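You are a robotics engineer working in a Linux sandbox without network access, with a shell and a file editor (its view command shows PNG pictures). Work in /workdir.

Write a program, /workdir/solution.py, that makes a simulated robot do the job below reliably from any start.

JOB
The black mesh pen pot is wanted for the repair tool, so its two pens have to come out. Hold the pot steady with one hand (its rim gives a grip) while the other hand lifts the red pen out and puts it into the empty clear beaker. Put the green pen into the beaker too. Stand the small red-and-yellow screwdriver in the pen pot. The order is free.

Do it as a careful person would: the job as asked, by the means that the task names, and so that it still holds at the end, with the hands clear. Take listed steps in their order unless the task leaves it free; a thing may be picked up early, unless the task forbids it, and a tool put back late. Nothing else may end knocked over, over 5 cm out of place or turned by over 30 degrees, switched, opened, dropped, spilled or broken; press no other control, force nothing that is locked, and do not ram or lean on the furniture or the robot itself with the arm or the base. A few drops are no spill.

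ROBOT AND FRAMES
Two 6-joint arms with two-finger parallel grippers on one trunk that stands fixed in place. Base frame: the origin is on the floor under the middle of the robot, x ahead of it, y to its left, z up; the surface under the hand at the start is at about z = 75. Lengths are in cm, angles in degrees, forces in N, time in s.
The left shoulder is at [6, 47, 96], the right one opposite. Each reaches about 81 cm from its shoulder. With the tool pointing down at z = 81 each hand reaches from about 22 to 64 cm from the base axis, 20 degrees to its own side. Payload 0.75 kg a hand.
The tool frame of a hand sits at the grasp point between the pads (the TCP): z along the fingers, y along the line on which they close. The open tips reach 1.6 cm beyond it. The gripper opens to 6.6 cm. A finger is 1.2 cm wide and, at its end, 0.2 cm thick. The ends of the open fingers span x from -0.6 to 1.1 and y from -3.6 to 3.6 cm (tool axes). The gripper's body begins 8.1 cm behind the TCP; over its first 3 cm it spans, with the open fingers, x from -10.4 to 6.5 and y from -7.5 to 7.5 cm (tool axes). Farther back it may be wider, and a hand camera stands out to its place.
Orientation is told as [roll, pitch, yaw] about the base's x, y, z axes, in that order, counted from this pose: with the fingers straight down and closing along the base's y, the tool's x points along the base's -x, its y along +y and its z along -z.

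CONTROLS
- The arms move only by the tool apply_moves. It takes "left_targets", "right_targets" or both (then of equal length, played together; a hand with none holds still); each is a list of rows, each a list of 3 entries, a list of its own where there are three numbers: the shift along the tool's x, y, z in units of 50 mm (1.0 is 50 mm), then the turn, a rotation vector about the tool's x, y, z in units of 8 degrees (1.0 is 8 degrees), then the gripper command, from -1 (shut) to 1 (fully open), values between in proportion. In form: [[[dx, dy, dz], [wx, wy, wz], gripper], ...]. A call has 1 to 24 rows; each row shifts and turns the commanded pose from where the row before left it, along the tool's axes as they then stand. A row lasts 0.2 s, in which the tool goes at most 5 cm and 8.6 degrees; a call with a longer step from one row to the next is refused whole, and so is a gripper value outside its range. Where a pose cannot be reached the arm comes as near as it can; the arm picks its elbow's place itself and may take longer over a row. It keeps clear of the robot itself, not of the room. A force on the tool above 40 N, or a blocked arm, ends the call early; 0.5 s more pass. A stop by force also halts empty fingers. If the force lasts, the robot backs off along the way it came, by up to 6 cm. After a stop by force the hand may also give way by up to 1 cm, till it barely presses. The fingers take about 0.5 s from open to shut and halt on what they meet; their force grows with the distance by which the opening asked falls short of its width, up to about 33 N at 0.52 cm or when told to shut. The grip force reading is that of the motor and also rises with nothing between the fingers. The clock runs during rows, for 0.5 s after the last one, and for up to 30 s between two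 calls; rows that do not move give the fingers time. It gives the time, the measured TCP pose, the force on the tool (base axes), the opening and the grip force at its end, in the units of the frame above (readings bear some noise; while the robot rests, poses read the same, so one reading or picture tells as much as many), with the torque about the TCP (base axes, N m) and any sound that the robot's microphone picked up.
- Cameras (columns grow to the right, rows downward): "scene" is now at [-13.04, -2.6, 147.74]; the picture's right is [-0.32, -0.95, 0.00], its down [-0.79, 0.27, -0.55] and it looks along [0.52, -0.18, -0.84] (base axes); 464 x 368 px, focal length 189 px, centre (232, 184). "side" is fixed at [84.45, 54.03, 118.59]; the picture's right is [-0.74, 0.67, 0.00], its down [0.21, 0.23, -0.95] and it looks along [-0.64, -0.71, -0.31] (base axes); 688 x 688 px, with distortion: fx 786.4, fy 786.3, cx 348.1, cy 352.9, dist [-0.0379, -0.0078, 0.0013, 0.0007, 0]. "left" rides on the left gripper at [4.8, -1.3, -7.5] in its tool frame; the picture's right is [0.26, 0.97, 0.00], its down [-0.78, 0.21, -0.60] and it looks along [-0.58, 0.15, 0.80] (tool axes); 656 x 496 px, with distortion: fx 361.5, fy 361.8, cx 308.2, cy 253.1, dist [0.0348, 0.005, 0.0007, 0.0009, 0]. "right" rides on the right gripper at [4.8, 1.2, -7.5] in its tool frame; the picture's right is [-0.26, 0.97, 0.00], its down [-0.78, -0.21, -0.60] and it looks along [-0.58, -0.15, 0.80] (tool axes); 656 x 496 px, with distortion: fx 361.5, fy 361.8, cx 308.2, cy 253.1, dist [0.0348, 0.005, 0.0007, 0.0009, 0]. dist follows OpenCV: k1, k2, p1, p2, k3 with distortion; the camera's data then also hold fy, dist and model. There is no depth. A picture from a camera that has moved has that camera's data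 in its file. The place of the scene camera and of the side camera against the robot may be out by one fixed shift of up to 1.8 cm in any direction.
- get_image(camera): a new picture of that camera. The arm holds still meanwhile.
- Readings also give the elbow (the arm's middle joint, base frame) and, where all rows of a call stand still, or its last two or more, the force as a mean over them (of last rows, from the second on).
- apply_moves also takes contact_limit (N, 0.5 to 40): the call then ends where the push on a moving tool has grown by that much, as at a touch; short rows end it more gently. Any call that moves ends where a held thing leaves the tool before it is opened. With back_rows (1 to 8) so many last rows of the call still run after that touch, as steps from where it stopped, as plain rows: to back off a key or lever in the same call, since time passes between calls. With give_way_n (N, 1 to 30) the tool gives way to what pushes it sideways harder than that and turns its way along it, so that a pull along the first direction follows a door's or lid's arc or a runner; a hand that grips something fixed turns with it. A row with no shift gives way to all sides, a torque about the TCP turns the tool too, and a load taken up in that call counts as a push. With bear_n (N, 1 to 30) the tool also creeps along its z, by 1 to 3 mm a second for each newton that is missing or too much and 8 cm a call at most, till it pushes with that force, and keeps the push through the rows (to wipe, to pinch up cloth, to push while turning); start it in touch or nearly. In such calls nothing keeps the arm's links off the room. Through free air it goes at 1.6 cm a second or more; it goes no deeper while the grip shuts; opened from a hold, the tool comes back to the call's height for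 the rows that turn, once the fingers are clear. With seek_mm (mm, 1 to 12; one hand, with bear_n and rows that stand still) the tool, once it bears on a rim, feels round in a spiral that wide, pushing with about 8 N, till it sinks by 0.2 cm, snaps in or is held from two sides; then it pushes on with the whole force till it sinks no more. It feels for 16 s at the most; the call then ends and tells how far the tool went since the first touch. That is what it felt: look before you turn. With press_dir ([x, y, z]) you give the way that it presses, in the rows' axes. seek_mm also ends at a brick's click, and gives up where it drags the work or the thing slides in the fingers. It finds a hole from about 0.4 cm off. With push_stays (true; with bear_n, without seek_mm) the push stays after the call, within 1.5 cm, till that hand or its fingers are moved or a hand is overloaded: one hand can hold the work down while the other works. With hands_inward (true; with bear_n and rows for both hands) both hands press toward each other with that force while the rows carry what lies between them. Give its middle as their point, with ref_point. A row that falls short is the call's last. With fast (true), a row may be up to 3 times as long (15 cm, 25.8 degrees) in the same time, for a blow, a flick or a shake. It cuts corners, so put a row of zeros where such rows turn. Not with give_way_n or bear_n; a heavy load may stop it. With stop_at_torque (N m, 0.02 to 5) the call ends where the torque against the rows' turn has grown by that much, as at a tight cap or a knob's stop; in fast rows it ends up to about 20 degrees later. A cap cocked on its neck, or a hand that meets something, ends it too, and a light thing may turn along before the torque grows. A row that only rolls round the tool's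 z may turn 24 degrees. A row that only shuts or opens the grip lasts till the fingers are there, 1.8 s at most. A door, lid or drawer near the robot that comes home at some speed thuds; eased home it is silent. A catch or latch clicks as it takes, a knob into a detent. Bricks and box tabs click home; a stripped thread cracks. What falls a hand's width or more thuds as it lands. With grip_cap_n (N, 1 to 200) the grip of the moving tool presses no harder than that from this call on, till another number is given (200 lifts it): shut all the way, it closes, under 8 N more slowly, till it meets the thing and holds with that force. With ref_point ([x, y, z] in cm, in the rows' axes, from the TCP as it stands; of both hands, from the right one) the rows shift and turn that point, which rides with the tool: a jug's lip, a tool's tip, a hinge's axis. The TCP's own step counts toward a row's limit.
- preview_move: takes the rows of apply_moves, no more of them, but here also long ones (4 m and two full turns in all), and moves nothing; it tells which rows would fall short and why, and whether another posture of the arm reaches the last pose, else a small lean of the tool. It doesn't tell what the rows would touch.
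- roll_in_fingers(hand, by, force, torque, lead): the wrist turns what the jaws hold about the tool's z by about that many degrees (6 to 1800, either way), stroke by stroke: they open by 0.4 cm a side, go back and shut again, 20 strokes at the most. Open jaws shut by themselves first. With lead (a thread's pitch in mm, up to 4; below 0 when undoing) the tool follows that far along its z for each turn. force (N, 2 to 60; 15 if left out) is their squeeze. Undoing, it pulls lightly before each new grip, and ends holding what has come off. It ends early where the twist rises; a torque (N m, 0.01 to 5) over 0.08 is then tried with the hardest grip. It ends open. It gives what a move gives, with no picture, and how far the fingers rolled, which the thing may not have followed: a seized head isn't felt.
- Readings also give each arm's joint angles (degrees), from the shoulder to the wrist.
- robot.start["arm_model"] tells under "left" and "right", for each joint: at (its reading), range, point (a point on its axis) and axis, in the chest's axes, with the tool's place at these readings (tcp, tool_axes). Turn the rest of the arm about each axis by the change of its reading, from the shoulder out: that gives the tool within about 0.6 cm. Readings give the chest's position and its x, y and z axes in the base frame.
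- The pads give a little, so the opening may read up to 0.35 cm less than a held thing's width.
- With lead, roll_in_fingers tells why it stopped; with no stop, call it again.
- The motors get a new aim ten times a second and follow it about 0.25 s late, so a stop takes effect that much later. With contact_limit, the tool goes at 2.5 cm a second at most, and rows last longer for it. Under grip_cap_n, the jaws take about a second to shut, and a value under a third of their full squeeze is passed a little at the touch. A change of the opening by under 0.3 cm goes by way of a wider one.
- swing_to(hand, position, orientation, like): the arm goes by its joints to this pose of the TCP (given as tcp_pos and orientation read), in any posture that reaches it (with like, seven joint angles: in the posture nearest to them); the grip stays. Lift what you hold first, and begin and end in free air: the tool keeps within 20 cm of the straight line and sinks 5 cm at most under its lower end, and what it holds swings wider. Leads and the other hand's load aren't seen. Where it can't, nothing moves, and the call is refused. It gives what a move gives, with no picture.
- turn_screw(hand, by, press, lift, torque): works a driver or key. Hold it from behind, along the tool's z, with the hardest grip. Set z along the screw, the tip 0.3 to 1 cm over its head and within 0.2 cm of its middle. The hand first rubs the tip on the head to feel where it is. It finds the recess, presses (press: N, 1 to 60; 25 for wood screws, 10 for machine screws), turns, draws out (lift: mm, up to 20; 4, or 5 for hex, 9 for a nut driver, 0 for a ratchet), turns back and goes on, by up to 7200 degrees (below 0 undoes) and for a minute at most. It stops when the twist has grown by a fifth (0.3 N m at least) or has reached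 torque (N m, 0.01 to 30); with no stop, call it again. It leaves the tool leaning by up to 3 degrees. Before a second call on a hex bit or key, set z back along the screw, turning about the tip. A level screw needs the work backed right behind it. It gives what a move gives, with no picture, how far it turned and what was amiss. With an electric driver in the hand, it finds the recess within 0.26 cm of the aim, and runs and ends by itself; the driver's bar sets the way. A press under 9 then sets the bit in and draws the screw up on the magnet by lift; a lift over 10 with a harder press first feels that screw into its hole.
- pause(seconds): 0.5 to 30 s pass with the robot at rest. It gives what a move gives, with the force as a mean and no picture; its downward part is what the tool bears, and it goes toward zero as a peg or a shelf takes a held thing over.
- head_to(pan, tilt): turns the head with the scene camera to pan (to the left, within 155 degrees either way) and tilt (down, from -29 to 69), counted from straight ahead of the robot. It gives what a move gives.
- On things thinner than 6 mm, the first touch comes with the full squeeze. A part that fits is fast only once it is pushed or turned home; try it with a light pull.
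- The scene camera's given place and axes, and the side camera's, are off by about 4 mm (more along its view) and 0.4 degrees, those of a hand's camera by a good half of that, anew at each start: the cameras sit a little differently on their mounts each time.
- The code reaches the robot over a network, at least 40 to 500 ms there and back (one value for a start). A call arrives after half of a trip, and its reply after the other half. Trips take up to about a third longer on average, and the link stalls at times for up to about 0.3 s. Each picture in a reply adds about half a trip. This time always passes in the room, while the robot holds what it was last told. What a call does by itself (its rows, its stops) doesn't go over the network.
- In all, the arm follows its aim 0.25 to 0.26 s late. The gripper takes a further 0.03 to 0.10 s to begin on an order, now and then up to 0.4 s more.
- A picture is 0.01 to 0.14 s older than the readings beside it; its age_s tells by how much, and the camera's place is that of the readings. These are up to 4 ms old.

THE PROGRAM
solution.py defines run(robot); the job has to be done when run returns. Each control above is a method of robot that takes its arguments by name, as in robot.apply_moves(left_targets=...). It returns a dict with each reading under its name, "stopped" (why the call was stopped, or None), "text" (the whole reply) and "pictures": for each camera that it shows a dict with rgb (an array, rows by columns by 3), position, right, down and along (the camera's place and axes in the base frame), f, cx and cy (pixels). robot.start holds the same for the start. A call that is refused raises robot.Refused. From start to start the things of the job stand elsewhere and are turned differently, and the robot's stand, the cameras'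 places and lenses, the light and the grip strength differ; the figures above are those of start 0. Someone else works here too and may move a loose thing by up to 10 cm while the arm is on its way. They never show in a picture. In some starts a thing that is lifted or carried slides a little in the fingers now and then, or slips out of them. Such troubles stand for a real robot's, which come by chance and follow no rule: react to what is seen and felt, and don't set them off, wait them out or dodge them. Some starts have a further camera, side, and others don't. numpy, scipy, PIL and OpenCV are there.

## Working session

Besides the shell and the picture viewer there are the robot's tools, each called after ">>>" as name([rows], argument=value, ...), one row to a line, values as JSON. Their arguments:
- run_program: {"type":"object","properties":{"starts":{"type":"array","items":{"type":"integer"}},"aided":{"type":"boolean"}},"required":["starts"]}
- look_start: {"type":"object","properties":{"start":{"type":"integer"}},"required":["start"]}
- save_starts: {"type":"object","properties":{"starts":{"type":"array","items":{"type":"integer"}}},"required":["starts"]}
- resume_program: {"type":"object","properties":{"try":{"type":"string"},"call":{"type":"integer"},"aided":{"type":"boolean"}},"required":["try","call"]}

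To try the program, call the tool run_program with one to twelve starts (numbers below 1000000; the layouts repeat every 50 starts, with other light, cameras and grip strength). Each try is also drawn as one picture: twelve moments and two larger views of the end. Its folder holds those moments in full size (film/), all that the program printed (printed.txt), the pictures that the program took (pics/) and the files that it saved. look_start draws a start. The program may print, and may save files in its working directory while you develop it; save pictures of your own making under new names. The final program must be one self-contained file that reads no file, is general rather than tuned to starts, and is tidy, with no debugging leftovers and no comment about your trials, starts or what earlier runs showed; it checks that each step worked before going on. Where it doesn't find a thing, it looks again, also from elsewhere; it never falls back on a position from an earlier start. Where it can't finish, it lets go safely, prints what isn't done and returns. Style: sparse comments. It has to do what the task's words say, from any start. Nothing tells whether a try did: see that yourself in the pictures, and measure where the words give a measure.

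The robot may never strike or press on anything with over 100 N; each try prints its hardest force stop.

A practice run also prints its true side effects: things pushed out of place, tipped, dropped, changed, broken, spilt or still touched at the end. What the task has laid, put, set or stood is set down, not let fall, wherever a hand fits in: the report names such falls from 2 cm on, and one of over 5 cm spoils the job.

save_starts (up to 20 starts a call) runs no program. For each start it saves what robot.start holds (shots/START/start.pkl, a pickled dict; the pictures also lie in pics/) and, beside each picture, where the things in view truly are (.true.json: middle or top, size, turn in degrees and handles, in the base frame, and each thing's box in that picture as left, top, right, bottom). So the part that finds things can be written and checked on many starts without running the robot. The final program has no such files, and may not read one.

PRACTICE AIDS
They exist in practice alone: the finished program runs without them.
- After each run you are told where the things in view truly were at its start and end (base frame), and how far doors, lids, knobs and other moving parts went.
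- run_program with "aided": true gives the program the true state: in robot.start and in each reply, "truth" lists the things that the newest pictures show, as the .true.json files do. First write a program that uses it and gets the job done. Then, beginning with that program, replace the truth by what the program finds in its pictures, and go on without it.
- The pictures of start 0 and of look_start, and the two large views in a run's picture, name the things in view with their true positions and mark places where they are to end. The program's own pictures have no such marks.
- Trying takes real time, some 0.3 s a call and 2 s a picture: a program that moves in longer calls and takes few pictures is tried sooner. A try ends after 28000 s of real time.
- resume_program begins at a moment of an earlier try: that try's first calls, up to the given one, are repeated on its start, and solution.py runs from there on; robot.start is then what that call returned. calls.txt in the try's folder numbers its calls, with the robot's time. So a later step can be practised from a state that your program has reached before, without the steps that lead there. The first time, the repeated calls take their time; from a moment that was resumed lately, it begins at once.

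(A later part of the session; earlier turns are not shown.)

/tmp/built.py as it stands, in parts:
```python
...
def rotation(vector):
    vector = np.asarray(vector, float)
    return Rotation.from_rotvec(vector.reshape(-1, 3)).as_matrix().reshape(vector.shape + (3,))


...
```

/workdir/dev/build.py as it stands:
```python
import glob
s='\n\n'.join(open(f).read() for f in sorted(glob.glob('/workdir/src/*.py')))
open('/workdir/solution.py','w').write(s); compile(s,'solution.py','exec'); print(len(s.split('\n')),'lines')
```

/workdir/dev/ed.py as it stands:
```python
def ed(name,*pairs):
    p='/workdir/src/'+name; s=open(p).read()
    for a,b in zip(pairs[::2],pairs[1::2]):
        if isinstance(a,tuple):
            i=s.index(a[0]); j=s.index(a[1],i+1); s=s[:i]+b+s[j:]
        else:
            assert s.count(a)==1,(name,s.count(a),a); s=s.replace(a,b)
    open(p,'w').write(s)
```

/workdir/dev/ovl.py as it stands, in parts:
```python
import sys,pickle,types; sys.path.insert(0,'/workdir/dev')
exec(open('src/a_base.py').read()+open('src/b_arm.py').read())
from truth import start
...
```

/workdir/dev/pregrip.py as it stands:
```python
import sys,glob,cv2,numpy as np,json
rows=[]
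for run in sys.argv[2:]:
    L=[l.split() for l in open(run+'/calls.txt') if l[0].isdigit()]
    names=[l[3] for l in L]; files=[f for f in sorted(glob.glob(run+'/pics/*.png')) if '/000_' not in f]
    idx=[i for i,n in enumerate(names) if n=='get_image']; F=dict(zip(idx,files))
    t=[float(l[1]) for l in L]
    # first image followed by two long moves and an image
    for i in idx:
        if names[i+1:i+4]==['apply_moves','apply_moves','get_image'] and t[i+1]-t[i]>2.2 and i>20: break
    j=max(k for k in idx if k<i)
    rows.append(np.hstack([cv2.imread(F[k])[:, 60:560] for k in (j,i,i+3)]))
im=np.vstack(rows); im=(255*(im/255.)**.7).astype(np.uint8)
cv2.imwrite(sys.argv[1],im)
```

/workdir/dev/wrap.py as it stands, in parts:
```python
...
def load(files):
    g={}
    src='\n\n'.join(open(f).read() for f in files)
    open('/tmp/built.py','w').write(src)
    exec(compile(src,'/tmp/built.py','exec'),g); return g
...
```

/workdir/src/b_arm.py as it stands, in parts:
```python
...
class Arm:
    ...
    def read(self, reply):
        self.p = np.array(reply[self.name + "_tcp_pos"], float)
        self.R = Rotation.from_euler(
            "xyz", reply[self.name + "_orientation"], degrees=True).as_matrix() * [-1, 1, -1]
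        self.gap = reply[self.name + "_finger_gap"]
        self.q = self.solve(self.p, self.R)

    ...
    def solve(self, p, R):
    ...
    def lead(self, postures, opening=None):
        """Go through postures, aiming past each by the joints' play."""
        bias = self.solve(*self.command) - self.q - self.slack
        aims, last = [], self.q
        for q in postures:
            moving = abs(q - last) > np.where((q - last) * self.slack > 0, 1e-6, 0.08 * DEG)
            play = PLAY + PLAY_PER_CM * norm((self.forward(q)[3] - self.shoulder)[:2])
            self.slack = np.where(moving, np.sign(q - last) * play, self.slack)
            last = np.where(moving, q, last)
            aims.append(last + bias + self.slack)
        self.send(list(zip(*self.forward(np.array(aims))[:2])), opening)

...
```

>>> run_program(starts=[104,211,262,19,40,21], aided=true)

```text
start 104: the program ran to its end; ended at 46 s after 28 calls; force stops 0; side effects: screwdriver is still touched; picture: runs/058_start104/film.png
truly, at the start (base frame, cm): pen pot middle [26.8, -6.3, 79.9], turned -83.0 degrees; pen middle [26.1, -7.2, 81.4], turned -82.0 degrees; beaker top [30.6, 15.4, 75.4], turned -26.0 degrees; pen middle [27.9, -6.9, 81.4], turned -86.0 degrees; red screwdriver middle [53.1, -12.2, 75.7], turned -151.0 degrees; pen pot top [26.8, -6.3, 75.4], turned -83.0 degrees; lab beaker middle [30.4, 15.5, 79.7], turned -26.0 degrees; thumb stick middle [42.6, -2.0, 78.2], turned to -0.0 degrees (shut 0.0, open 20.0); pair of tweezers middle [43.2, -19.9, 75.5], turned -134.0 degrees; tweezer leg middle [42.8, -21.1, 75.5], turned to -0.0 degrees (shut 0.0, open 4.0); ribbon cable middle [45.4, -4.3, 77.7], turned to 0.1 degrees (shut 0.0, open 50.0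); ribbon loop middle [47.1, -5.3, 78.1], turned to -0.0 degrees (shut 0.0, open 50.0); thumb stick middle [48.7, 1.1, 78.3], turned to -0.0 degrees (shut 0.0, open 20.0); swivel cap middle [47.9, -15.1, 75.8], turned to -0.0 degrees (shut 0.0, open 360.0); flex contact pad middle [49.6, -7.7, 78.3], turned to 1.5 degrees (shut 0.0, open 50.0); worn battery pack middle [41.8, -4.4, 75.3], turned -34.0 degrees
truly, at the end (base frame, cm): pen pot middle [26.8, -6.3, 79.9], turned -83.0 degrees; pen middle [26.1, -7.2, 81.4], turned -82.0 degrees; beaker top [30.6, 15.4, 75.4], turned -26.0 degrees; pen middle [27.9, -6.9, 81.4], turned -86.0 degrees; red screwdriver middle [53.1, -12.0, 82.9], turned -152.0 degrees; pen pot top [26.8, -6.3, 75.4], turned -83.0 degrees; swivel cap middle [47.9, -14.9, 82.8], turned to 0.0 degrees (shut 0.0, open 360.0); flex contact pad middle [49.6, -7.7, 78.3], turned to 1.5 degrees (shut 0.0, open 50.0); inner frame middle [49.3, -19.3, 75.7], turned -123.0 degrees; ribbon loop middle [47.1, -5.3, 78.1], turned to -0.0 degrees (shut 0.0, open 50.0); hinge pin middle [53.6, -10.1, 75.1], turned -109.0 degrees; flex cable middle [52.7, -4.9, 78.1], turned to -0.0 degrees (shut 0.0, open 50.0); tweezer leg middle [42.8, -21.1, 75.5], turned to -0.0 degrees (shut 0.0, open 4.0); pair of tweezers middle [43.2, -19.9, 75.5], turned -134.0 degrees; ribbon cable middle [45.4, -4.3, 77.7], turned to 0.1 degrees (shut 0.0, open 50.0); shoulder trigger middle [56.7, -11.4, 75.7], turned -93.0 degrees
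truly, parts that move: thumb stick turns from 0 (shut) to 20 (open) degrees: -0 at the start, -0 to -0 on the way, -0 at the end; tweezer leg turns from 0 (shut) to 4 (open) degrees: -0 at the start, -0 to -0 on the way, -0 at the end; ribbon cable turns from 0 (shut) to 50 (open) degrees: 0.1 at the start, 0.1 to 0.1 on the way, 0.1 at the end; ribbon loop turns from 0 (shut) to 50 (open) degrees: -0 at the start, -0 to -0 on the way, -0 at the end; thumb stick turns from 0 (shut) to 20 (open) degrees: -0 at the start, -0 to -0 on the way, -0 at the end; swivel cap turns from 0 (shut) to 360 (open) degrees: -0 at the start, -0.7 to 0.6 on the way, 0 at the end; flex contact pad turns from 0 (shut) to 50 (open) degrees: 1.5 at the start, 1.5 to 1.5 on the way, 1.5 at the end; thumb stick turns from 0 (shut) to 20 (open) degrees: -0 at the start, -0 to -0 on the way, -0 at the end
23 pv67 0.04 e0.07 lat0.03 g1.11 cap+0.17 y-1 | |

start 211: the program ran to its end; ended at 52 s after 32 calls; force stops 0; side effects: screwdriver is still touched; picture: runs/058_start211/film.png
truly, at the start (base frame, cm): pen pot middle [25.4, 3.3, 79.9], turned 118.0 degrees; pen middle [25.8, 4.3, 81.4], turned 118.0 degrees; beaker top [32.3, 24.1, 75.4], turned 70.0 degrees; pen middle [24.2, 3.4, 81.4], turned 115.0 degrees; red screwdriver middle [53.1, -7.2, 75.7], turned -151.0 degrees; pen pot top [25.4, 3.3, 75.4], turned 118.0 degrees; thumb stick middle [42.6, 3.0, 78.2], turned to -0.0 degrees (shut 0.0, open 20.0); ribbon cable middle [45.4, 0.7, 77.7], turned to 0.1 degrees (shut 0.0, open 50.0); ribbon loop middle [47.1, -0.3, 78.1], turned to -0.0 degrees (shut 0.0, open 50.0); flex contact pad middle [49.6, -2.7, 78.3], turned to 1.5 degrees (shut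 0.0, open 50.0); worn battery pack middle [41.8, 0.6, 75.3], turned -34.0 degrees; pair of tweezers middle [43.2, -14.9, 75.5], turned -134.0 degrees; tweezer leg middle [42.8, -16.1, 75.5], turned to -0.0 degrees (shut 0.0, open 4.0); swivel cap middle [47.9, -10.1, 75.8], turned to -0.0 degrees (shut 0.0, open 360.0); thumb stick middle [48.7, 6.1, 78.3], turned to -0.0 degrees (shut 0.0, open 20.0); opened gamepad middle [46.6, 3.3, 76.6], turned -90.0 degrees
truly, at the end (base frame, cm): pen pot middle [25.4, 3.3, 79.9], turned 118.0 degrees; pen middle [25.8, 4.3, 81.4], turned 118.0 degrees; beaker top [32.3, 24.1, 75.4], turned 70.0 degrees; pen middle [24.2, 3.4, 81.4], turned 115.0 degrees; red screwdriver middle [53.0, -7.3, 82.9], turned -150.0 degrees; pen pot top [25.4, 3.3, 75.4], turned 118.0 degrees; swivel cap middle [47.9, -10.3, 82.8], turned to 0.8 degrees (shut 0.0, open 360.0); flex contact pad middle [49.6, -2.7, 78.3], turned to 1.5 degrees (shut 0.0, open 50.0); inner frame middle [49.3, -14.3, 75.7], turned -123.0 degrees; hinge pin middle [53.6, -5.1, 75.1], turned -109.0 degrees; ribbon loop middle [47.1, -0.3, 78.1], turned to -0.0 degrees (shut 0.0, open 50.0); flex cable middle [52.7, 0.1, 78.1], turned to -0.0 degrees (shut 0.0, open 50.0); shoulder trigger middle [56.7, -6.3, 75.7], turned -91.0 degrees; small button middle [57.2, -12.3, 75.3], turned -90.0 degrees; torn rubber dome middle [58.2, -8.5, 75.3], turned -90.0 degrees; key board middle [50.6, 0.9, 77.2], turned -90.0 degrees
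truly, parts that move: thumb stick turns from 0 (shut) to 20 (open) degrees: -0 at the start, -0 to -0 on the way, -0 at the end; ribbon cable turns from 0 (shut) to 50 (open) degrees: 0.1 at the start, 0.1 to 0.1 on the way, 0.1 at the end; ribbon loop turns from 0 (shut) to 50 (open) degrees: -0 at the start, -0 to -0 on the way, -0 at the end; flex contact pad turns from 0 (shut) to 50 (open) degrees: 1.5 at the start, 1.5 to 1.5 on the way, 1.5 at the end; tweezer leg turns from 0 (shut) to 4 (open) degrees: -0 at the start, -0 to -0 on the way, -0 at the end; swivel cap turns from 0 (shut) to 360 (open) degrees: -0 at the start, -0 to 0.8 on the way, 0.8 at the end; thumb stick turns from 0 (shut) to 20 (open) degrees: -0 at the start, -0 to -0 on the way, -0 at the end; thumb stick turns from 0 (shut) to 20 (open) degrees: -0 at the start, -0 to -0 on the way, -0 at the end
27 pv-68 0.06 e-0.02 lat-0.02 g1.14 cap-0.14 y+1 | |

start 262: the program ran to its end; ended at 49 s after 30 calls; force stops 0; side effects: screwdriver is still touched; picture: runs/058_start262/film.png
truly, at the start (base frame, cm): pen pot middle [27.0, -9.1, 79.9], turned 134.0 degrees; pen middle [27.1, -8.0, 81.4], turned 135.0 degrees; beaker top [31.7, 8.0, 75.4], turned -55.0 degrees; pen middle [25.8, -9.3, 81.4], turned 131.0 degrees; red screwdriver middle [53.1, -12.2, 75.7], turned -151.0 degrees; pen pot top [27.0, -9.1, 75.4], turned 134.0 degrees; lab beaker middle [31.6, 8.1, 79.7], turned -55.0 degrees; tweezer leg middle [42.8, -21.1, 75.5], turned to -0.0 degrees (shut 0.0, open 4.0); pair of tweezers middle [43.2, -19.9, 75.5], turned -134.0 degrees; thumb stick middle [42.6, -2.0, 78.2], turned to -0.0 degrees (shut 0.0, open 20.0); inner frame middle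 [49.3, -19.3, 75.7], turned -123.0 degrees; swivel cap middle [47.9, -15.1, 75.8], turned to -0.0 degrees (shut 0.0, open 360.0); ribbon cable middle [45.4, -4.3, 77.7], turned to 0.1 degrees (shut 0.0, open 50.0); thumb stick middle [48.7, 1.1, 78.3], turned to -0.0 degrees (shut 0.0, open 20.0); worn battery pack middle [41.8, -4.4, 75.3], turned -34.0 degrees; opened gamepad middle [46.6, -1.7, 76.6], turned -90.0 degrees
truly, at the end (base frame, cm): pen pot middle [27.0, -9.1, 79.9], turned 134.0 degrees; pen middle [27.1, -8.0, 81.4], turned 135.0 degrees; beaker top [31.7, 8.0, 75.4], turned -55.0 degrees; pen middle [25.8, -9.3, 81.4], turned 131.0 degrees; red screwdriver middle [53.0, -12.5, 82.7], turned -152.0 degrees; pen pot top [27.0, -9.1, 75.4], turned 134.0 degrees; swivel cap middle [47.7, -15.2, 82.7], turned to -0.6 degrees (shut 0.0, open 360.0); flex contact pad middle [49.6, -7.7, 78.3], turned to 1.5 degrees (shut 0.0, open 50.0); inner frame middle [49.3, -19.3, 75.7], turned -123.0 degrees; ribbon loop middle [47.1, -5.3, 78.1], turned to -0.0 degrees (shut 0.0, open 50.0); hinge pin middle [53.6, -10.1, 75.1], turned -109.0 degrees; tweezer leg middle [42.8, -21.1, 75.5], turned to -0.0 degrees (shut 0.0, open 4.0); pair of tweezers middle [43.2, -19.9, 75.5], turned -134.0 degrees; flex cable middle [52.7, -4.9, 78.1], turned to -0.0 degrees (shut 0.0, open 50.0); ribbon cable middle [45.4, -4.3, 77.7], turned to 0.1 degrees (shut 0.0, open 50.0); small button middle [57.2, -17.3, 75.3], turned -90.0 degrees
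truly, parts that move: tweezer leg turns from 0 (shut) to 4 (open) degrees: -0 at the start, -0 to -0 on the way, -0 at the end; thumb stick turns from 0 (shut) to 20 (open) degrees: -0 at the start, -0 to -0 on the way, -0 at the end; swivel cap turns from 0 (shut) to 360 (open) degrees: -0 at the start, -0.6 to -0 on the way, -0.6 at the end; ribbon cable turns from 0 (shut) to 50 (open) degrees: 0.1 at the start, 0.1 to 0.1 on the way, 0.1 at the end; thumb stick turns from 0 (shut) to 20 (open) degrees: -0 at the start, -0 to -0 on the way, -0 at the end; flex contact pad turns from 0 (shut) to 50 (open) degrees: 1.5 at the start, 1.5 to 1.5 on the way, 1.5 at the end; ribbon loop turns from 0 (shut) to 50 (open) degrees: -0 at the start, -0 to -0 on the way, -0 at the end; flex cable turns from 0 (shut) to 50 (open) degrees: -0 at the start, -0 to -0 on the way, -0 at the end
25 pv66 0.05 e0.01 lat-0.06 g1.09 cap+0.04 y-1 | trig 0.0/-6/3 | trig 0.1/0/-3

start 19: the program ran to its end; ended at 55 s after 33 calls; force stops 0; side effects: screwdriver is still touched; picture: runs/058_start19/film.png
truly, at the start (base frame, cm): pen pot middle [32.5, -4.9, 79.9], turned 78.0 degrees; pen middle [33.5, -4.4, 81.4], turned 78.0 degrees; beaker top [30.5, 13.2, 75.4], turned 174.0 degrees; pen middle [31.7, -4.0, 81.4], turned 75.0 degrees; red screwdriver middle [53.1, -7.2, 75.7], turned -151.0 degrees; pen pot top [32.5, -4.9, 75.4], turned 78.0 degrees; lab beaker middle [30.7, 13.2, 79.7], turned 174.0 degrees; thumb stick middle [42.6, 3.0, 78.2], turned to -0.0 degrees (shut 0.0, open 20.0); thumb stick middle [48.7, 6.1, 78.3], turned to -0.0 degrees (shut 0.0, open 20.0); ribbon cable middle [45.4, 0.7, 77.7], turned to 0.1 degrees (shut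 0.0, open 50.0); opened gamepad middle [46.6, 3.3, 76.6], turned -90.0 degrees; worn battery pack middle [41.8, 0.6, 75.3], turned -34.0 degrees; ribbon loop middle [47.1, -0.3, 78.1], turned to -0.0 degrees (shut 0.0, open 50.0); flex tail middle [52.3, 2.6, 78.4], turned to -0.0 degrees (shut 0.0, open 50.0); key board middle [50.6, 0.9, 77.2], turned -90.0 degrees; flex contact pad middle [49.6, -2.7, 78.3], turned to 1.5 degrees (shut 0.0, open 50.0)
truly, at the end (base frame, cm): pen pot middle [32.5, -4.9, 79.9], turned 78.0 degrees; pen middle [33.5, -4.4, 81.4], turned 78.0 degrees; beaker top [30.5, 13.2, 75.4], turned 174.0 degrees; pen middle [31.7, -4.0, 81.4], turned 75.0 degrees; red screwdriver middle [53.0, -7.3, 82.8], turned -151.0 degrees; pen pot top [32.5, -4.9, 75.4], turned 78.0 degrees; swivel cap middle [47.8, -10.1, 82.8], turned to -1.0 degrees (shut 0.0, open 360.0); flex contact pad middle [49.6, -2.7, 78.3], turned to 1.5 degrees (shut 0.0, open 50.0); inner frame middle [49.3, -14.3, 75.7], turned -123.0 degrees; hinge pin middle [53.6, -5.1, 75.1], turned -109.0 degrees; ribbon loop middle [47.1, -0.3, 78.1], turned to -0.0 degrees (shut 0.0, open 50.0); tweezer leg middle [42.8, -16.1, 75.5], turned to -0.0 degrees (shut 0.0, open 4.0); pair of tweezers middle [43.2, -14.9, 75.5], turned -134.0 degrees; flex cable middle [52.7, 0.1, 78.1], turned to -0.0 degrees (shut 0.0, open 50.0); shoulder trigger middle [56.7, -6.4, 75.7], turned -92.0 degrees; small button middle [57.2, -12.3, 75.3], turned -90.0 degrees
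truly, parts that move: thumb stick turns from 0 (shut) to 20 (open) degrees: -0 at the start, -0 to -0 on the way, -0 at the end; thumb stick turns from 0 (shut) to 20 (open) degrees: -0 at the start, -0 to -0 on the way, -0 at the end; ribbon cable turns from 0 (shut) to 50 (open) degrees: 0.1 at the start, 0.1 to 0.1 on the way, 0.1 at the end; ribbon loop turns from 0 (shut) to 50 (open) degrees: -0 at the start, -0 to -0 on the way, -0 at the end; flex tail turns from 0 (shut) to 50 (open) degrees: -0 at the start, -0 to -0 on the way, -0 at the end; flex contact pad turns from 0 (shut) to 50 (open) degrees: 1.5 at the start, 1.5 to 1.5 on the way, 1.5 at the end; tweezer leg turns from 0 (shut) to 4 (open) degrees: -0 at the start, -0 to -0 on the way, -0 at the end; swivel cap turns from 0 (shut) to 360 (open) degrees: -0 at the start, -1 to 0.4 on the way, -1 at the end
28 pv66 0.01 e-0.10 lat0.10 g1.12 cap+0.04 y+0 | |

start 40: the program ran to its end; ended at 53 s after 32 calls; force stops 0; side effects: screwdriver is still touched; picture: runs/058_start40/film.png
truly, at the start (base frame, cm): pen pot middle [24.2, -3.1, 79.9], turned -145.0 degrees; pen middle [23.1, -2.8, 81.4], turned -144.0 degrees; pen middle [24.2, -4.3, 81.4], turned -148.0 degrees; red screwdriver middle [58.1, -7.2, 75.7], turned -151.0 degrees; pen pot top [24.2, -3.1, 75.4], turned -145.0 degrees; lab beaker middle [28.3, 13.1, 79.7], turned 27.0 degrees; thumb stick middle [47.6, 3.0, 78.2], turned to -0.0 degrees (shut 0.0, open 20.0); thumb stick middle [53.7, 6.1, 78.3], turned to -0.0 degrees (shut 0.0, open 20.0); ribbon cable middle [50.4, 0.7, 77.7], turned to 0.1 degrees (shut 0.0, open 50.0); worn battery pack middle [46.8, 0.6, 75.3], turned -34.0 degrees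; opened gamepad middle [51.6, 3.3, 76.6], turned -90.0 degrees; ribbon loop middle [52.1, -0.3, 78.1], turned to -0.0 degrees (shut 0.0, open 50.0); flex tail middle [57.3, 2.6, 78.4], turned to -0.0 degrees (shut 0.0, open 50.0); flex contact pad middle [54.6, -2.7, 78.3], turned to 1.5 degrees (shut 0.0, open 50.0); key board middle [55.6, 0.9, 77.2], turned -90.0 degrees; flex cable middle [57.7, 0.1, 78.1], turned to -0.0 degrees (shut 0.0, open 50.0)
truly, at the end (base frame, cm): pen pot middle [24.2, -3.1, 79.9], turned -145.0 degrees; pen middle [23.1, -2.8, 81.4], turned -144.0 degrees; pen middle [24.2, -4.3, 81.4], turned -148.0 degrees; red screwdriver middle [58.0, -7.2, 83.0], turned -154.0 degrees; pen pot top [24.2, -3.1, 75.4], turned -145.0 degrees; swivel cap middle [52.7, -9.9, 82.8], turned to -0.3 degrees (shut 0.0, open 360.0); flex contact pad middle [54.6, -2.7, 78.3], turned to 1.5 degrees (shut 0.0, open 50.0); inner frame middle [54.3, -14.3, 75.7], turned -123.0 degrees; ribbon loop middle [52.1, -0.3, 78.1], turned to -0.0 degrees (shut 0.0, open 50.0); hinge pin middle [58.6, -5.1, 75.1], turned -109.0 degrees; tweezer leg middle [47.8, -16.1, 75.5], turned to -0.0 degrees (shut 0.0, open 4.0); pair of tweezers middle [48.2, -14.9, 75.5], turned -134.0 degrees; flex cable middle [57.7, 0.1, 78.1], turned to -0.0 degrees (shut 0.0, open 50.0); ribbon cable middle [50.4, 0.7, 77.7], turned to 0.1 degrees (shut 0.0, open 50.0); shoulder trigger middle [61.7, -6.4, 75.7], turned -98.0 degrees; key board middle [55.6, 0.9, 77.2], turned -90.0 degrees
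truly, parts that move: thumb stick turns from 0 (shut) to 20 (open) degrees: -0 at the start, -0 to -0 on the way, -0 at the end; thumb stick turns from 0 (shut) to 20 (open) degrees: -0 at the start, -0 to -0 on the way, -0 at the end; ribbon cable turns from 0 (shut) to 50 (open) degrees: 0.1 at the start, 0.1 to 0.1 on the way, 0.1 at the end; ribbon loop turns from 0 (shut) to 50 (open) degrees: -0 at the start, -0 to -0 on the way, -0 at the end; flex tail turns from 0 (shut) to 50 (open) degrees: -0 at the start, -0 to -0 on the way, -0 at the end; flex contact pad turns from 0 (shut) to 50 (open) degrees: 1.5 at the start, 1.5 to 1.5 on the way, 1.5 at the end; flex cable turns from 0 (shut) to 50 (open) degrees: -0 at the start, -0 to -0 on the way, -0 at the end; tweezer leg turns from 0 (shut) to 4 (open) degrees: -0 at the start, -0 to -0 on the way, -0 at the end
27 pv63 0.02 e-0.04 lat0.08 g1.09 cap+0.40 y-2 | trig 0.1/-7/0 |

start 21: the program ran to its end; ended at 45 s after 27 calls; force stops 0; side effects: screwdriver is still touched; picture: runs/058_start21/film.png
truly, at the start (base frame, cm): pen pot middle [31.9, 2.6, 79.9], turned -60.0 degrees; pen middle [31.5, 1.5, 81.4], turned -59.0 degrees; beaker top [26.4, 22.9, 75.4], turned 27.0 degrees; pen middle [33.1, 2.5, 81.4], turned -63.0 degrees; red screwdriver middle [53.1, -12.2, 75.7], turned -151.0 degrees; pen pot top [31.9, 2.6, 75.4], turned -60.0 degrees; lab beaker middle [26.2, 22.8, 79.7], turned 27.0 degrees; thumb stick middle [42.6, -2.0, 78.2], turned to -0.0 degrees (shut 0.0, open 20.0); ribbon cable middle [45.4, -4.3, 77.7], turned to 0.1 degrees (shut 0.0, open 50.0); ribbon loop middle [47.1, -5.3, 78.1], turned to -0.0 degrees (shut 0.0, open 50.0);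 worn battery pack middle [41.8, -4.4, 75.3], turned -34.0 degrees; flex contact pad middle [49.6, -7.6, 78.3], turned to 1.5 degrees (shut 0.0, open 50.0); pair of tweezers middle [43.2, -19.9, 75.5], turned -134.0 degrees; tweezer leg middle [42.8, -21.1, 75.5], turned to -0.0 degrees (shut 0.0, open 4.0); swivel cap middle [47.9, -15.1, 75.8], turned to -0.0 degrees (shut 0.0, open 360.0); thumb stick middle [48.7, 1.1, 78.3], turned to -0.0 degrees (shut 0.0, open 20.0)
truly, at the end (base frame, cm): pen pot middle [31.9, 2.6, 79.9], turned -60.0 degrees; pen middle [31.5, 1.5, 81.4], turned -59.0 degrees; beaker top [26.4, 22.9, 75.4], turned 27.0 degrees; pen middle [33.1, 2.5, 81.4], turned -63.0 degrees; red screwdriver middle [53.1, -12.5, 82.8], turned -152.0 degrees; pen pot top [31.9, 2.6, 75.4], turned -60.0 degrees; swivel cap middle [47.9, -15.3, 82.7], turned to -0.4 degrees (shut 0.0, open 360.0); flex contact pad middle [49.6, -7.6, 78.3], turned to 1.5 degrees (shut 0.0, open 50.0); inner frame middle [49.3, -19.3, 75.7], turned -123.0 degrees; hinge pin middle [53.6, -10.1, 75.1], turned -109.0 degrees; ribbon loop middle [47.1, -5.3, 78.1], turned to -0.0 degrees (shut 0.0, open 50.0); tweezer leg middle [42.8, -21.1, 75.5], turned to -0.0 degrees (shut 0.0, open 4.0); pair of tweezers middle [43.2, -19.9, 75.5], turned -134.0 degrees; flex cable middle [52.7, -4.8, 78.1], turned to -0.0 degrees (shut 0.0, open 50.0); shoulder trigger middle [56.7, -11.4, 75.7], turned -100.0 degrees; small button middle [57.2, -17.3, 75.3], turned -90.0 degrees
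truly, parts that move: thumb stick turns from 0 (shut) to 20 (open) degrees: -0 at the start, -0 to -0 on the way, -0 at the end; ribbon cable turns from 0 (shut) to 50 (open) degrees: 0.1 at the start, 0.1 to 0.1 on the way, 0.1 at the end; ribbon loop turns from 0 (shut) to 50 (open) degrees: -0 at the start, -0 to -0 on the way, -0 at the end; flex contact pad turns from 0 (shut) to 50 (open) degrees: 1.5 at the start, 1.5 to 1.5 on the way, 1.5 at the end; tweezer leg turns from 0 (shut) to 4 (open) degrees: -0 at the start, -0 to -0 on the way, -0 at the end; swivel cap turns from 0 (shut) to 360 (open) degrees: -0 at the start, -0.4 to 0.4 on the way, -0.4 at the end; thumb stick turns from 0 (shut) to 20 (open) degrees: -0 at the start, -0 to -0 on the way, -0 at the end; thumb stick turns from 0 (shut) to 20 (open) degrees: -0 at the start, -0 to -0 on the way, -0 at the end
22 pv66 0.08 e0.12 lat-0.08 g1.11 cap-0.05 y+0 | trig 0.0/-8/0 |
```

```bash
cd /workdir && cut -c1-150 runs/058_start40/trace.txt | sed -n 4,40p; python dev/pregrip.py /tmp/a.png runs/058_start40 runs/058_start104
```

```text
5 pick right screwdriver cost 2.8 s 9.5 pivot 63
7 sink_onto right cost 2.8 s 9.5 pivot 63  
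8     screwdriver q 0.91 [63.16 -6.19 74.62] [-0.91 -0.42  0.04]
9       glide right [ 52.73 -11.03  81.57] err [ 0.12  0.03 -0.  ] F [17.9, 14.9, -4.7] gap 4.6
10     screwdriver q 0.88 [63.18 -6.19 74.57] [-0.91 -0.42  0.03]
11       glide right [ 52.74 -11.04  81.5 ] err [-0.08 -0.04 -0.  ] F [17.8, 15.3, -3.9] gap 4.6
12     screwdriver q 0.91 [63.17 -6.23 74.56] [-0.91 -0.42  0.03]
13       glide right [ 53.97 -10.38  78.01] err [-0.09 -0.1  -0.01] F [-14.9, -12.1, 4.8] gap 2.21
14     screwdriver q 0.91 [63.37 -6.39 74.69] [-0.91 -0.42  0.05]
15       glide right [ 54.17 -10.48  78.26] err [-0.04  0.13 -0.03] F [-16.4, -14.1, 2.9] gap 2.21
16     screwdriver q 0.93 [63.34 -6.3  74.7 ] [-0.91 -0.42  0.05]
17       glide right [ 54.16 -10.41  78.31] err [-0.06 -0.01 -0.08] F [-17.2, -12.7, 2.9] gap 2.21
18       heave right -0.67 [ 54.07 -10.49  77.72] gap 2.21
19     screwdriver q 0.94 [63.36 -6.31 74.76] [-0.91 -0.42  0.05]
20       heave right -0.27 [ 54.08 -10.58  77.57] gap 2.21
21       heave right -0.22 [ 54.13 -10.65  77.36] gap 2.21
22       heave right -0.15 [ 54.1  -10.65  77.28] gap 2.21
23       heave right -0.12 [ 54.01 -10.65  77.11] gap 2.21
24       heave right -0.07 [ 53.87 -10.57  76.93] gap 2.21
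25       grip right 0 gap 1.19 4.7
26       grip right 0 gap 1.09 33.3
27       heave right 2.2 [ 54.33 -10.11  78.92] gap 1.09
27 PRINT pv63 0.02 e-0.04 lat0.08 g1.09 cap+0.40 y-2 | trig 0.1/-7/0 |
28       glide right [ 53.87 -10.57  83.93] err [-0.17 -0.02 -0.03] F [16.8, 13.3, -6.4] gap 1.09
```

```bash
cd /workdir/dev && cat > t_j.py <<'E'
from rp import *
np.set_printoptions(precision=2,suppress=True,linewidth=200)
run,a0,a1=sys.argv[1],int(sys.argv[2]),int(sys.argv[3])
st,log=pickle.load(open('/workdir/runs/'+run+'/log.pkl','rb')); rb=types.SimpleNamespace(start=st)
a=Arm(rb,'right')
for i,(n,k,o) in enumerate(log):
    if n=='apply_moves' and a0<=i+1<=a1: a.read(o); print(i+1,a.p,'lat %.2f'%(a.p@[-.485,.875,0]),a.q/DEG,o['right_joint angles'])
E
python t_j.py 058_start40 15 28
```

```text
15 [ 54.13 -10.35  78.23] lat -35.31 [  39.21   48.61   71.31   -9.86   36.65 -158.82] [39.2, 48.6, 0.0, 71.4, -9.8, 36.6, -159.0]
17 [ 54.1  -10.42  78.23] lat -35.36 [  39.19   48.68   71.05   -9.81   37.27 -158.98] [39.2, 48.6, 0.0, 71.2, -9.8, 37.2, -159.1]
18 [ 54.07 -10.49  77.72] lat -35.40 [  39.13   49.42   70.46   -9.55   37.81 -159.23] [39.1, 49.4, 0.0, 70.6, -9.5, 37.7, -159.3]
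20 [ 54.08 -10.58  77.57] lat -35.49 [  39.06   49.54   70.51   -9.54   37.73 -159.19] [39.1, 49.6, 0.0, 70.5, -9.5, 37.7, -159.3]
21 [ 54.13 -10.65  77.36] lat -35.57 [  38.95   49.81   70.41   -9.46   37.65 -159.34] [39.0, 49.8, 0.0, 70.5, -9.5, 37.6, -159.3]
22 [ 54.1  -10.65  77.28] lat -35.56 [  39.     49.91   70.35   -9.56   37.73 -159.49] [39.0, 49.9, 0.0, 70.5, -9.5, 37.6, -159.5]
23 [ 54.01 -10.65  77.11] lat -35.51 [  39.03   50.     70.51   -9.52   37.57 -159.55] [39.0, 50.0, 0.0, 70.5, -9.5, 37.6, -159.5]
24 [ 53.87 -10.57  76.93] lat -35.38 [  39.18   50.18   70.49   -9.53   37.63 -159.4 ] [39.2, 50.2, 0.0, 70.5, -9.6, 37.5, -159.4]
25 [ 53.83 -10.47  76.87] lat -35.27 [  39.23   50.28   70.42   -9.29   37.54 -159.73] [39.3, 50.3, 0.0, 70.4, -9.4, 37.6, -159.6]
26 [ 53.84 -10.46  76.87] lat -35.26 [  39.24   50.31   70.35   -9.35   37.59 -159.58] [39.3, 50.3, 0.0, 70.4, -9.3, 37.6, -159.6]
27 [ 54.33 -10.11  78.92] lat -35.20 [  39.26   48.41   70.25   -9.56   37.8  -159.5 ] [39.3, 48.3, 0.0, 70.4, -9.6, 37.6, -159.5]
28 [ 53.7  -10.59  83.9 ] lat -35.31 [  39.24   41.85   72.51   -8.61   41.58 -160.33] [39.3, 41.8, 0.0, 72.6, -8.7, 41.5, -160.3]
```

```bash
cd /workdir/dev && cat > t_j.py <<'E'
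from rp import *
np.set_printoptions(precision=2,suppress=True,linewidth=200)
for run in sys.argv[1:]:
    st,log=pickle.load(open('/workdir/runs/'+run+'/log.pkl','rb')); rb=types.SimpleNamespace(start=st)
    a=Arm(rb,'right'); p,R=a.p,a.R; C=[];Q=[]
    for i,(n,k,o) in enumerate(log):
        if n=='apply_moves' and 'right_targets' in k:
            for d,w,g in k['right_targets']: p=p+R@d*5 if 0 else p+5*(R@np.array(d)); R=R@rotation(np.array(w)*8*DEG)
            a.read(o)
            if i>6: C.append(a.solve(p,R)[0]/DEG); Q.append(a.q[0]/DEG)
    print(run); print(' cmd',np.array(C)-Q[-3]); print(' act',np.array(Q)-Q[-3])
E
python t_j.py 058_start40 058_start104 058_start211 058_start262 058_start19 058_start21
```

```text
058_start40
 cmd [ 0.39  0.41  0.   -0.22 -0.28 -0.28 -0.3  -0.3  -0.12 -0.02  0.03  0.03  0.03  0.03  0.03]
 act [ 0.4   0.46  0.1  -0.03 -0.05 -0.11 -0.19 -0.29 -0.25 -0.21 -0.06 -0.02  0.    0.01 -0.01]
058_start104
 cmd [ 0.53  0.23 -0.15 -0.15 -0.15  0.01  0.02  0.04  0.04  0.04  0.04  0.04  0.04]
 act [ 0.41  0.43 -0.13 -0.13 -0.17 -0.15 -0.15 -0.13 -0.02 -0.01  0.   -0.01 -0.08]
058_start211
 cmd [ 0.21  0.31 -0.21  0.11  0.27  0.27  0.05 -0.13 -0.15 -0.15 -0.15 -0.15 -0.15 -0.15 -0.15 -0.01]
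 act [ 0.06  0.38 -0.07 -0.03  0.11  0.24  0.21  0.07  0.05  0.04  0.03  0.01 -0.    0.   -0.06 -0.09]
058_start262
 cmd [ 1.    0.82  0.38  0.11  0.11  0.08  0.03  0.01 -0.02 -0.07 -0.07 -0.07 -0.07  0.24]
 act [ 0.76  0.78  0.42  0.28  0.17  0.15  0.13  0.12  0.12  0.06  0.03  0.   -0.12  0.21]
058_start19
 cmd [ 0.48  0.53  0.14 -0.19 -0.19 -0.04 -0.04  0.03  0.14  0.14  0.14  0.14 -0.04 -0.04 -0.04 -0.04  0.12]
 act [ 0.3   0.38  0.38 -0.03 -0.04 -0.04 -0.03 -0.02  0.03  0.08  0.09  0.09  0.01 -0.01  0.   -0.01  0.02]
058_start21
 cmd [ 0.41  0.47  0.16 -0.07 -0.07 -0.08 -0.08 -0.08 -0.08 -0.08 -0.08 -0.08]
 act [ 0.41  0.44  0.26  0.15  0.08  0.07  0.07  0.03 -0.05  0.   -0.   -0.05]
```

```bash
cd /workdir/dev && python - <<'E'
from ed import ed
ed('b_arm.py','''        bias = self.solve(*self.command) - self.q - self.slack
''','''        bias = self.solve(*self.command) - self.q - self.slack
        # The waist bears no weight and makes up most of its lag by itself.
        bias[0] *= 0.4
''')
E
cd .. && python dev/build.py && cp solution.py dev/final_c.py && wc -l solution.py && cat src/a_base.py | head -40 && cat dev/sol_dev.py && cp dev/sol_dev.py solution.py
```

```text
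1573 lines
1572 solution.py
"""Move two pens from the mesh pot to the beaker, then stand the screwdriver in the pot.

Lengths are in cm and angles in radians. The arms' readings are only roughly true, so every
grasp and every placing is aimed by fitting a model of the thing to the hand camera's picture.
"""
from copy import copy

import cv2
import numpy as np
from numpy.linalg import norm
from scipy.linalg import block_diag
from scipy.spatial.transform import Rotation

DEG = np.pi / 180
UP = np.array([0.0, 0.0, 1.0])
TABLE = 75.0
STAND_FRONT, STAND_TOP = 17.0, 83.5
CLUTTER_FRONT, CLUTTER_TOP = 38.0, 78.7
# Tall things stand along the back of the bench and in its far left corner.
BACK, CORNER_X, CORNER_Y = 76.0, 60.0, 25.0
FULL_GAP = 6.6
RNG = np.random.default_rng(0)


class Trouble(Exception):
    """A step did not work out."""


class NoRoom(Trouble):
    """No free pose, way or view was found."""


def unit(v):
    v = np.asarray(v, float)
    return v / np.maximum(norm(v, axis=-1, keepdims=True), 1e-9)


def dot(a, b):
    return np.sum(a * b, axis=-1)

import sys,glob; sys.path.insert(0,'/workdir/dev')
import wrap
def run(robot):
    wrap.go(robot,sorted(glob.glob('/workdir/src/*.py')))
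```

```bash
cd /workdir && python dev/build.py && head -3 solution.py
```

```text
1573 lines
"""Move two pens from the mesh pot to the beaker, then stand the screwdriver in the pot.

Lengths are in cm and angles in radians. The arms' readings are only roughly true, so every
```

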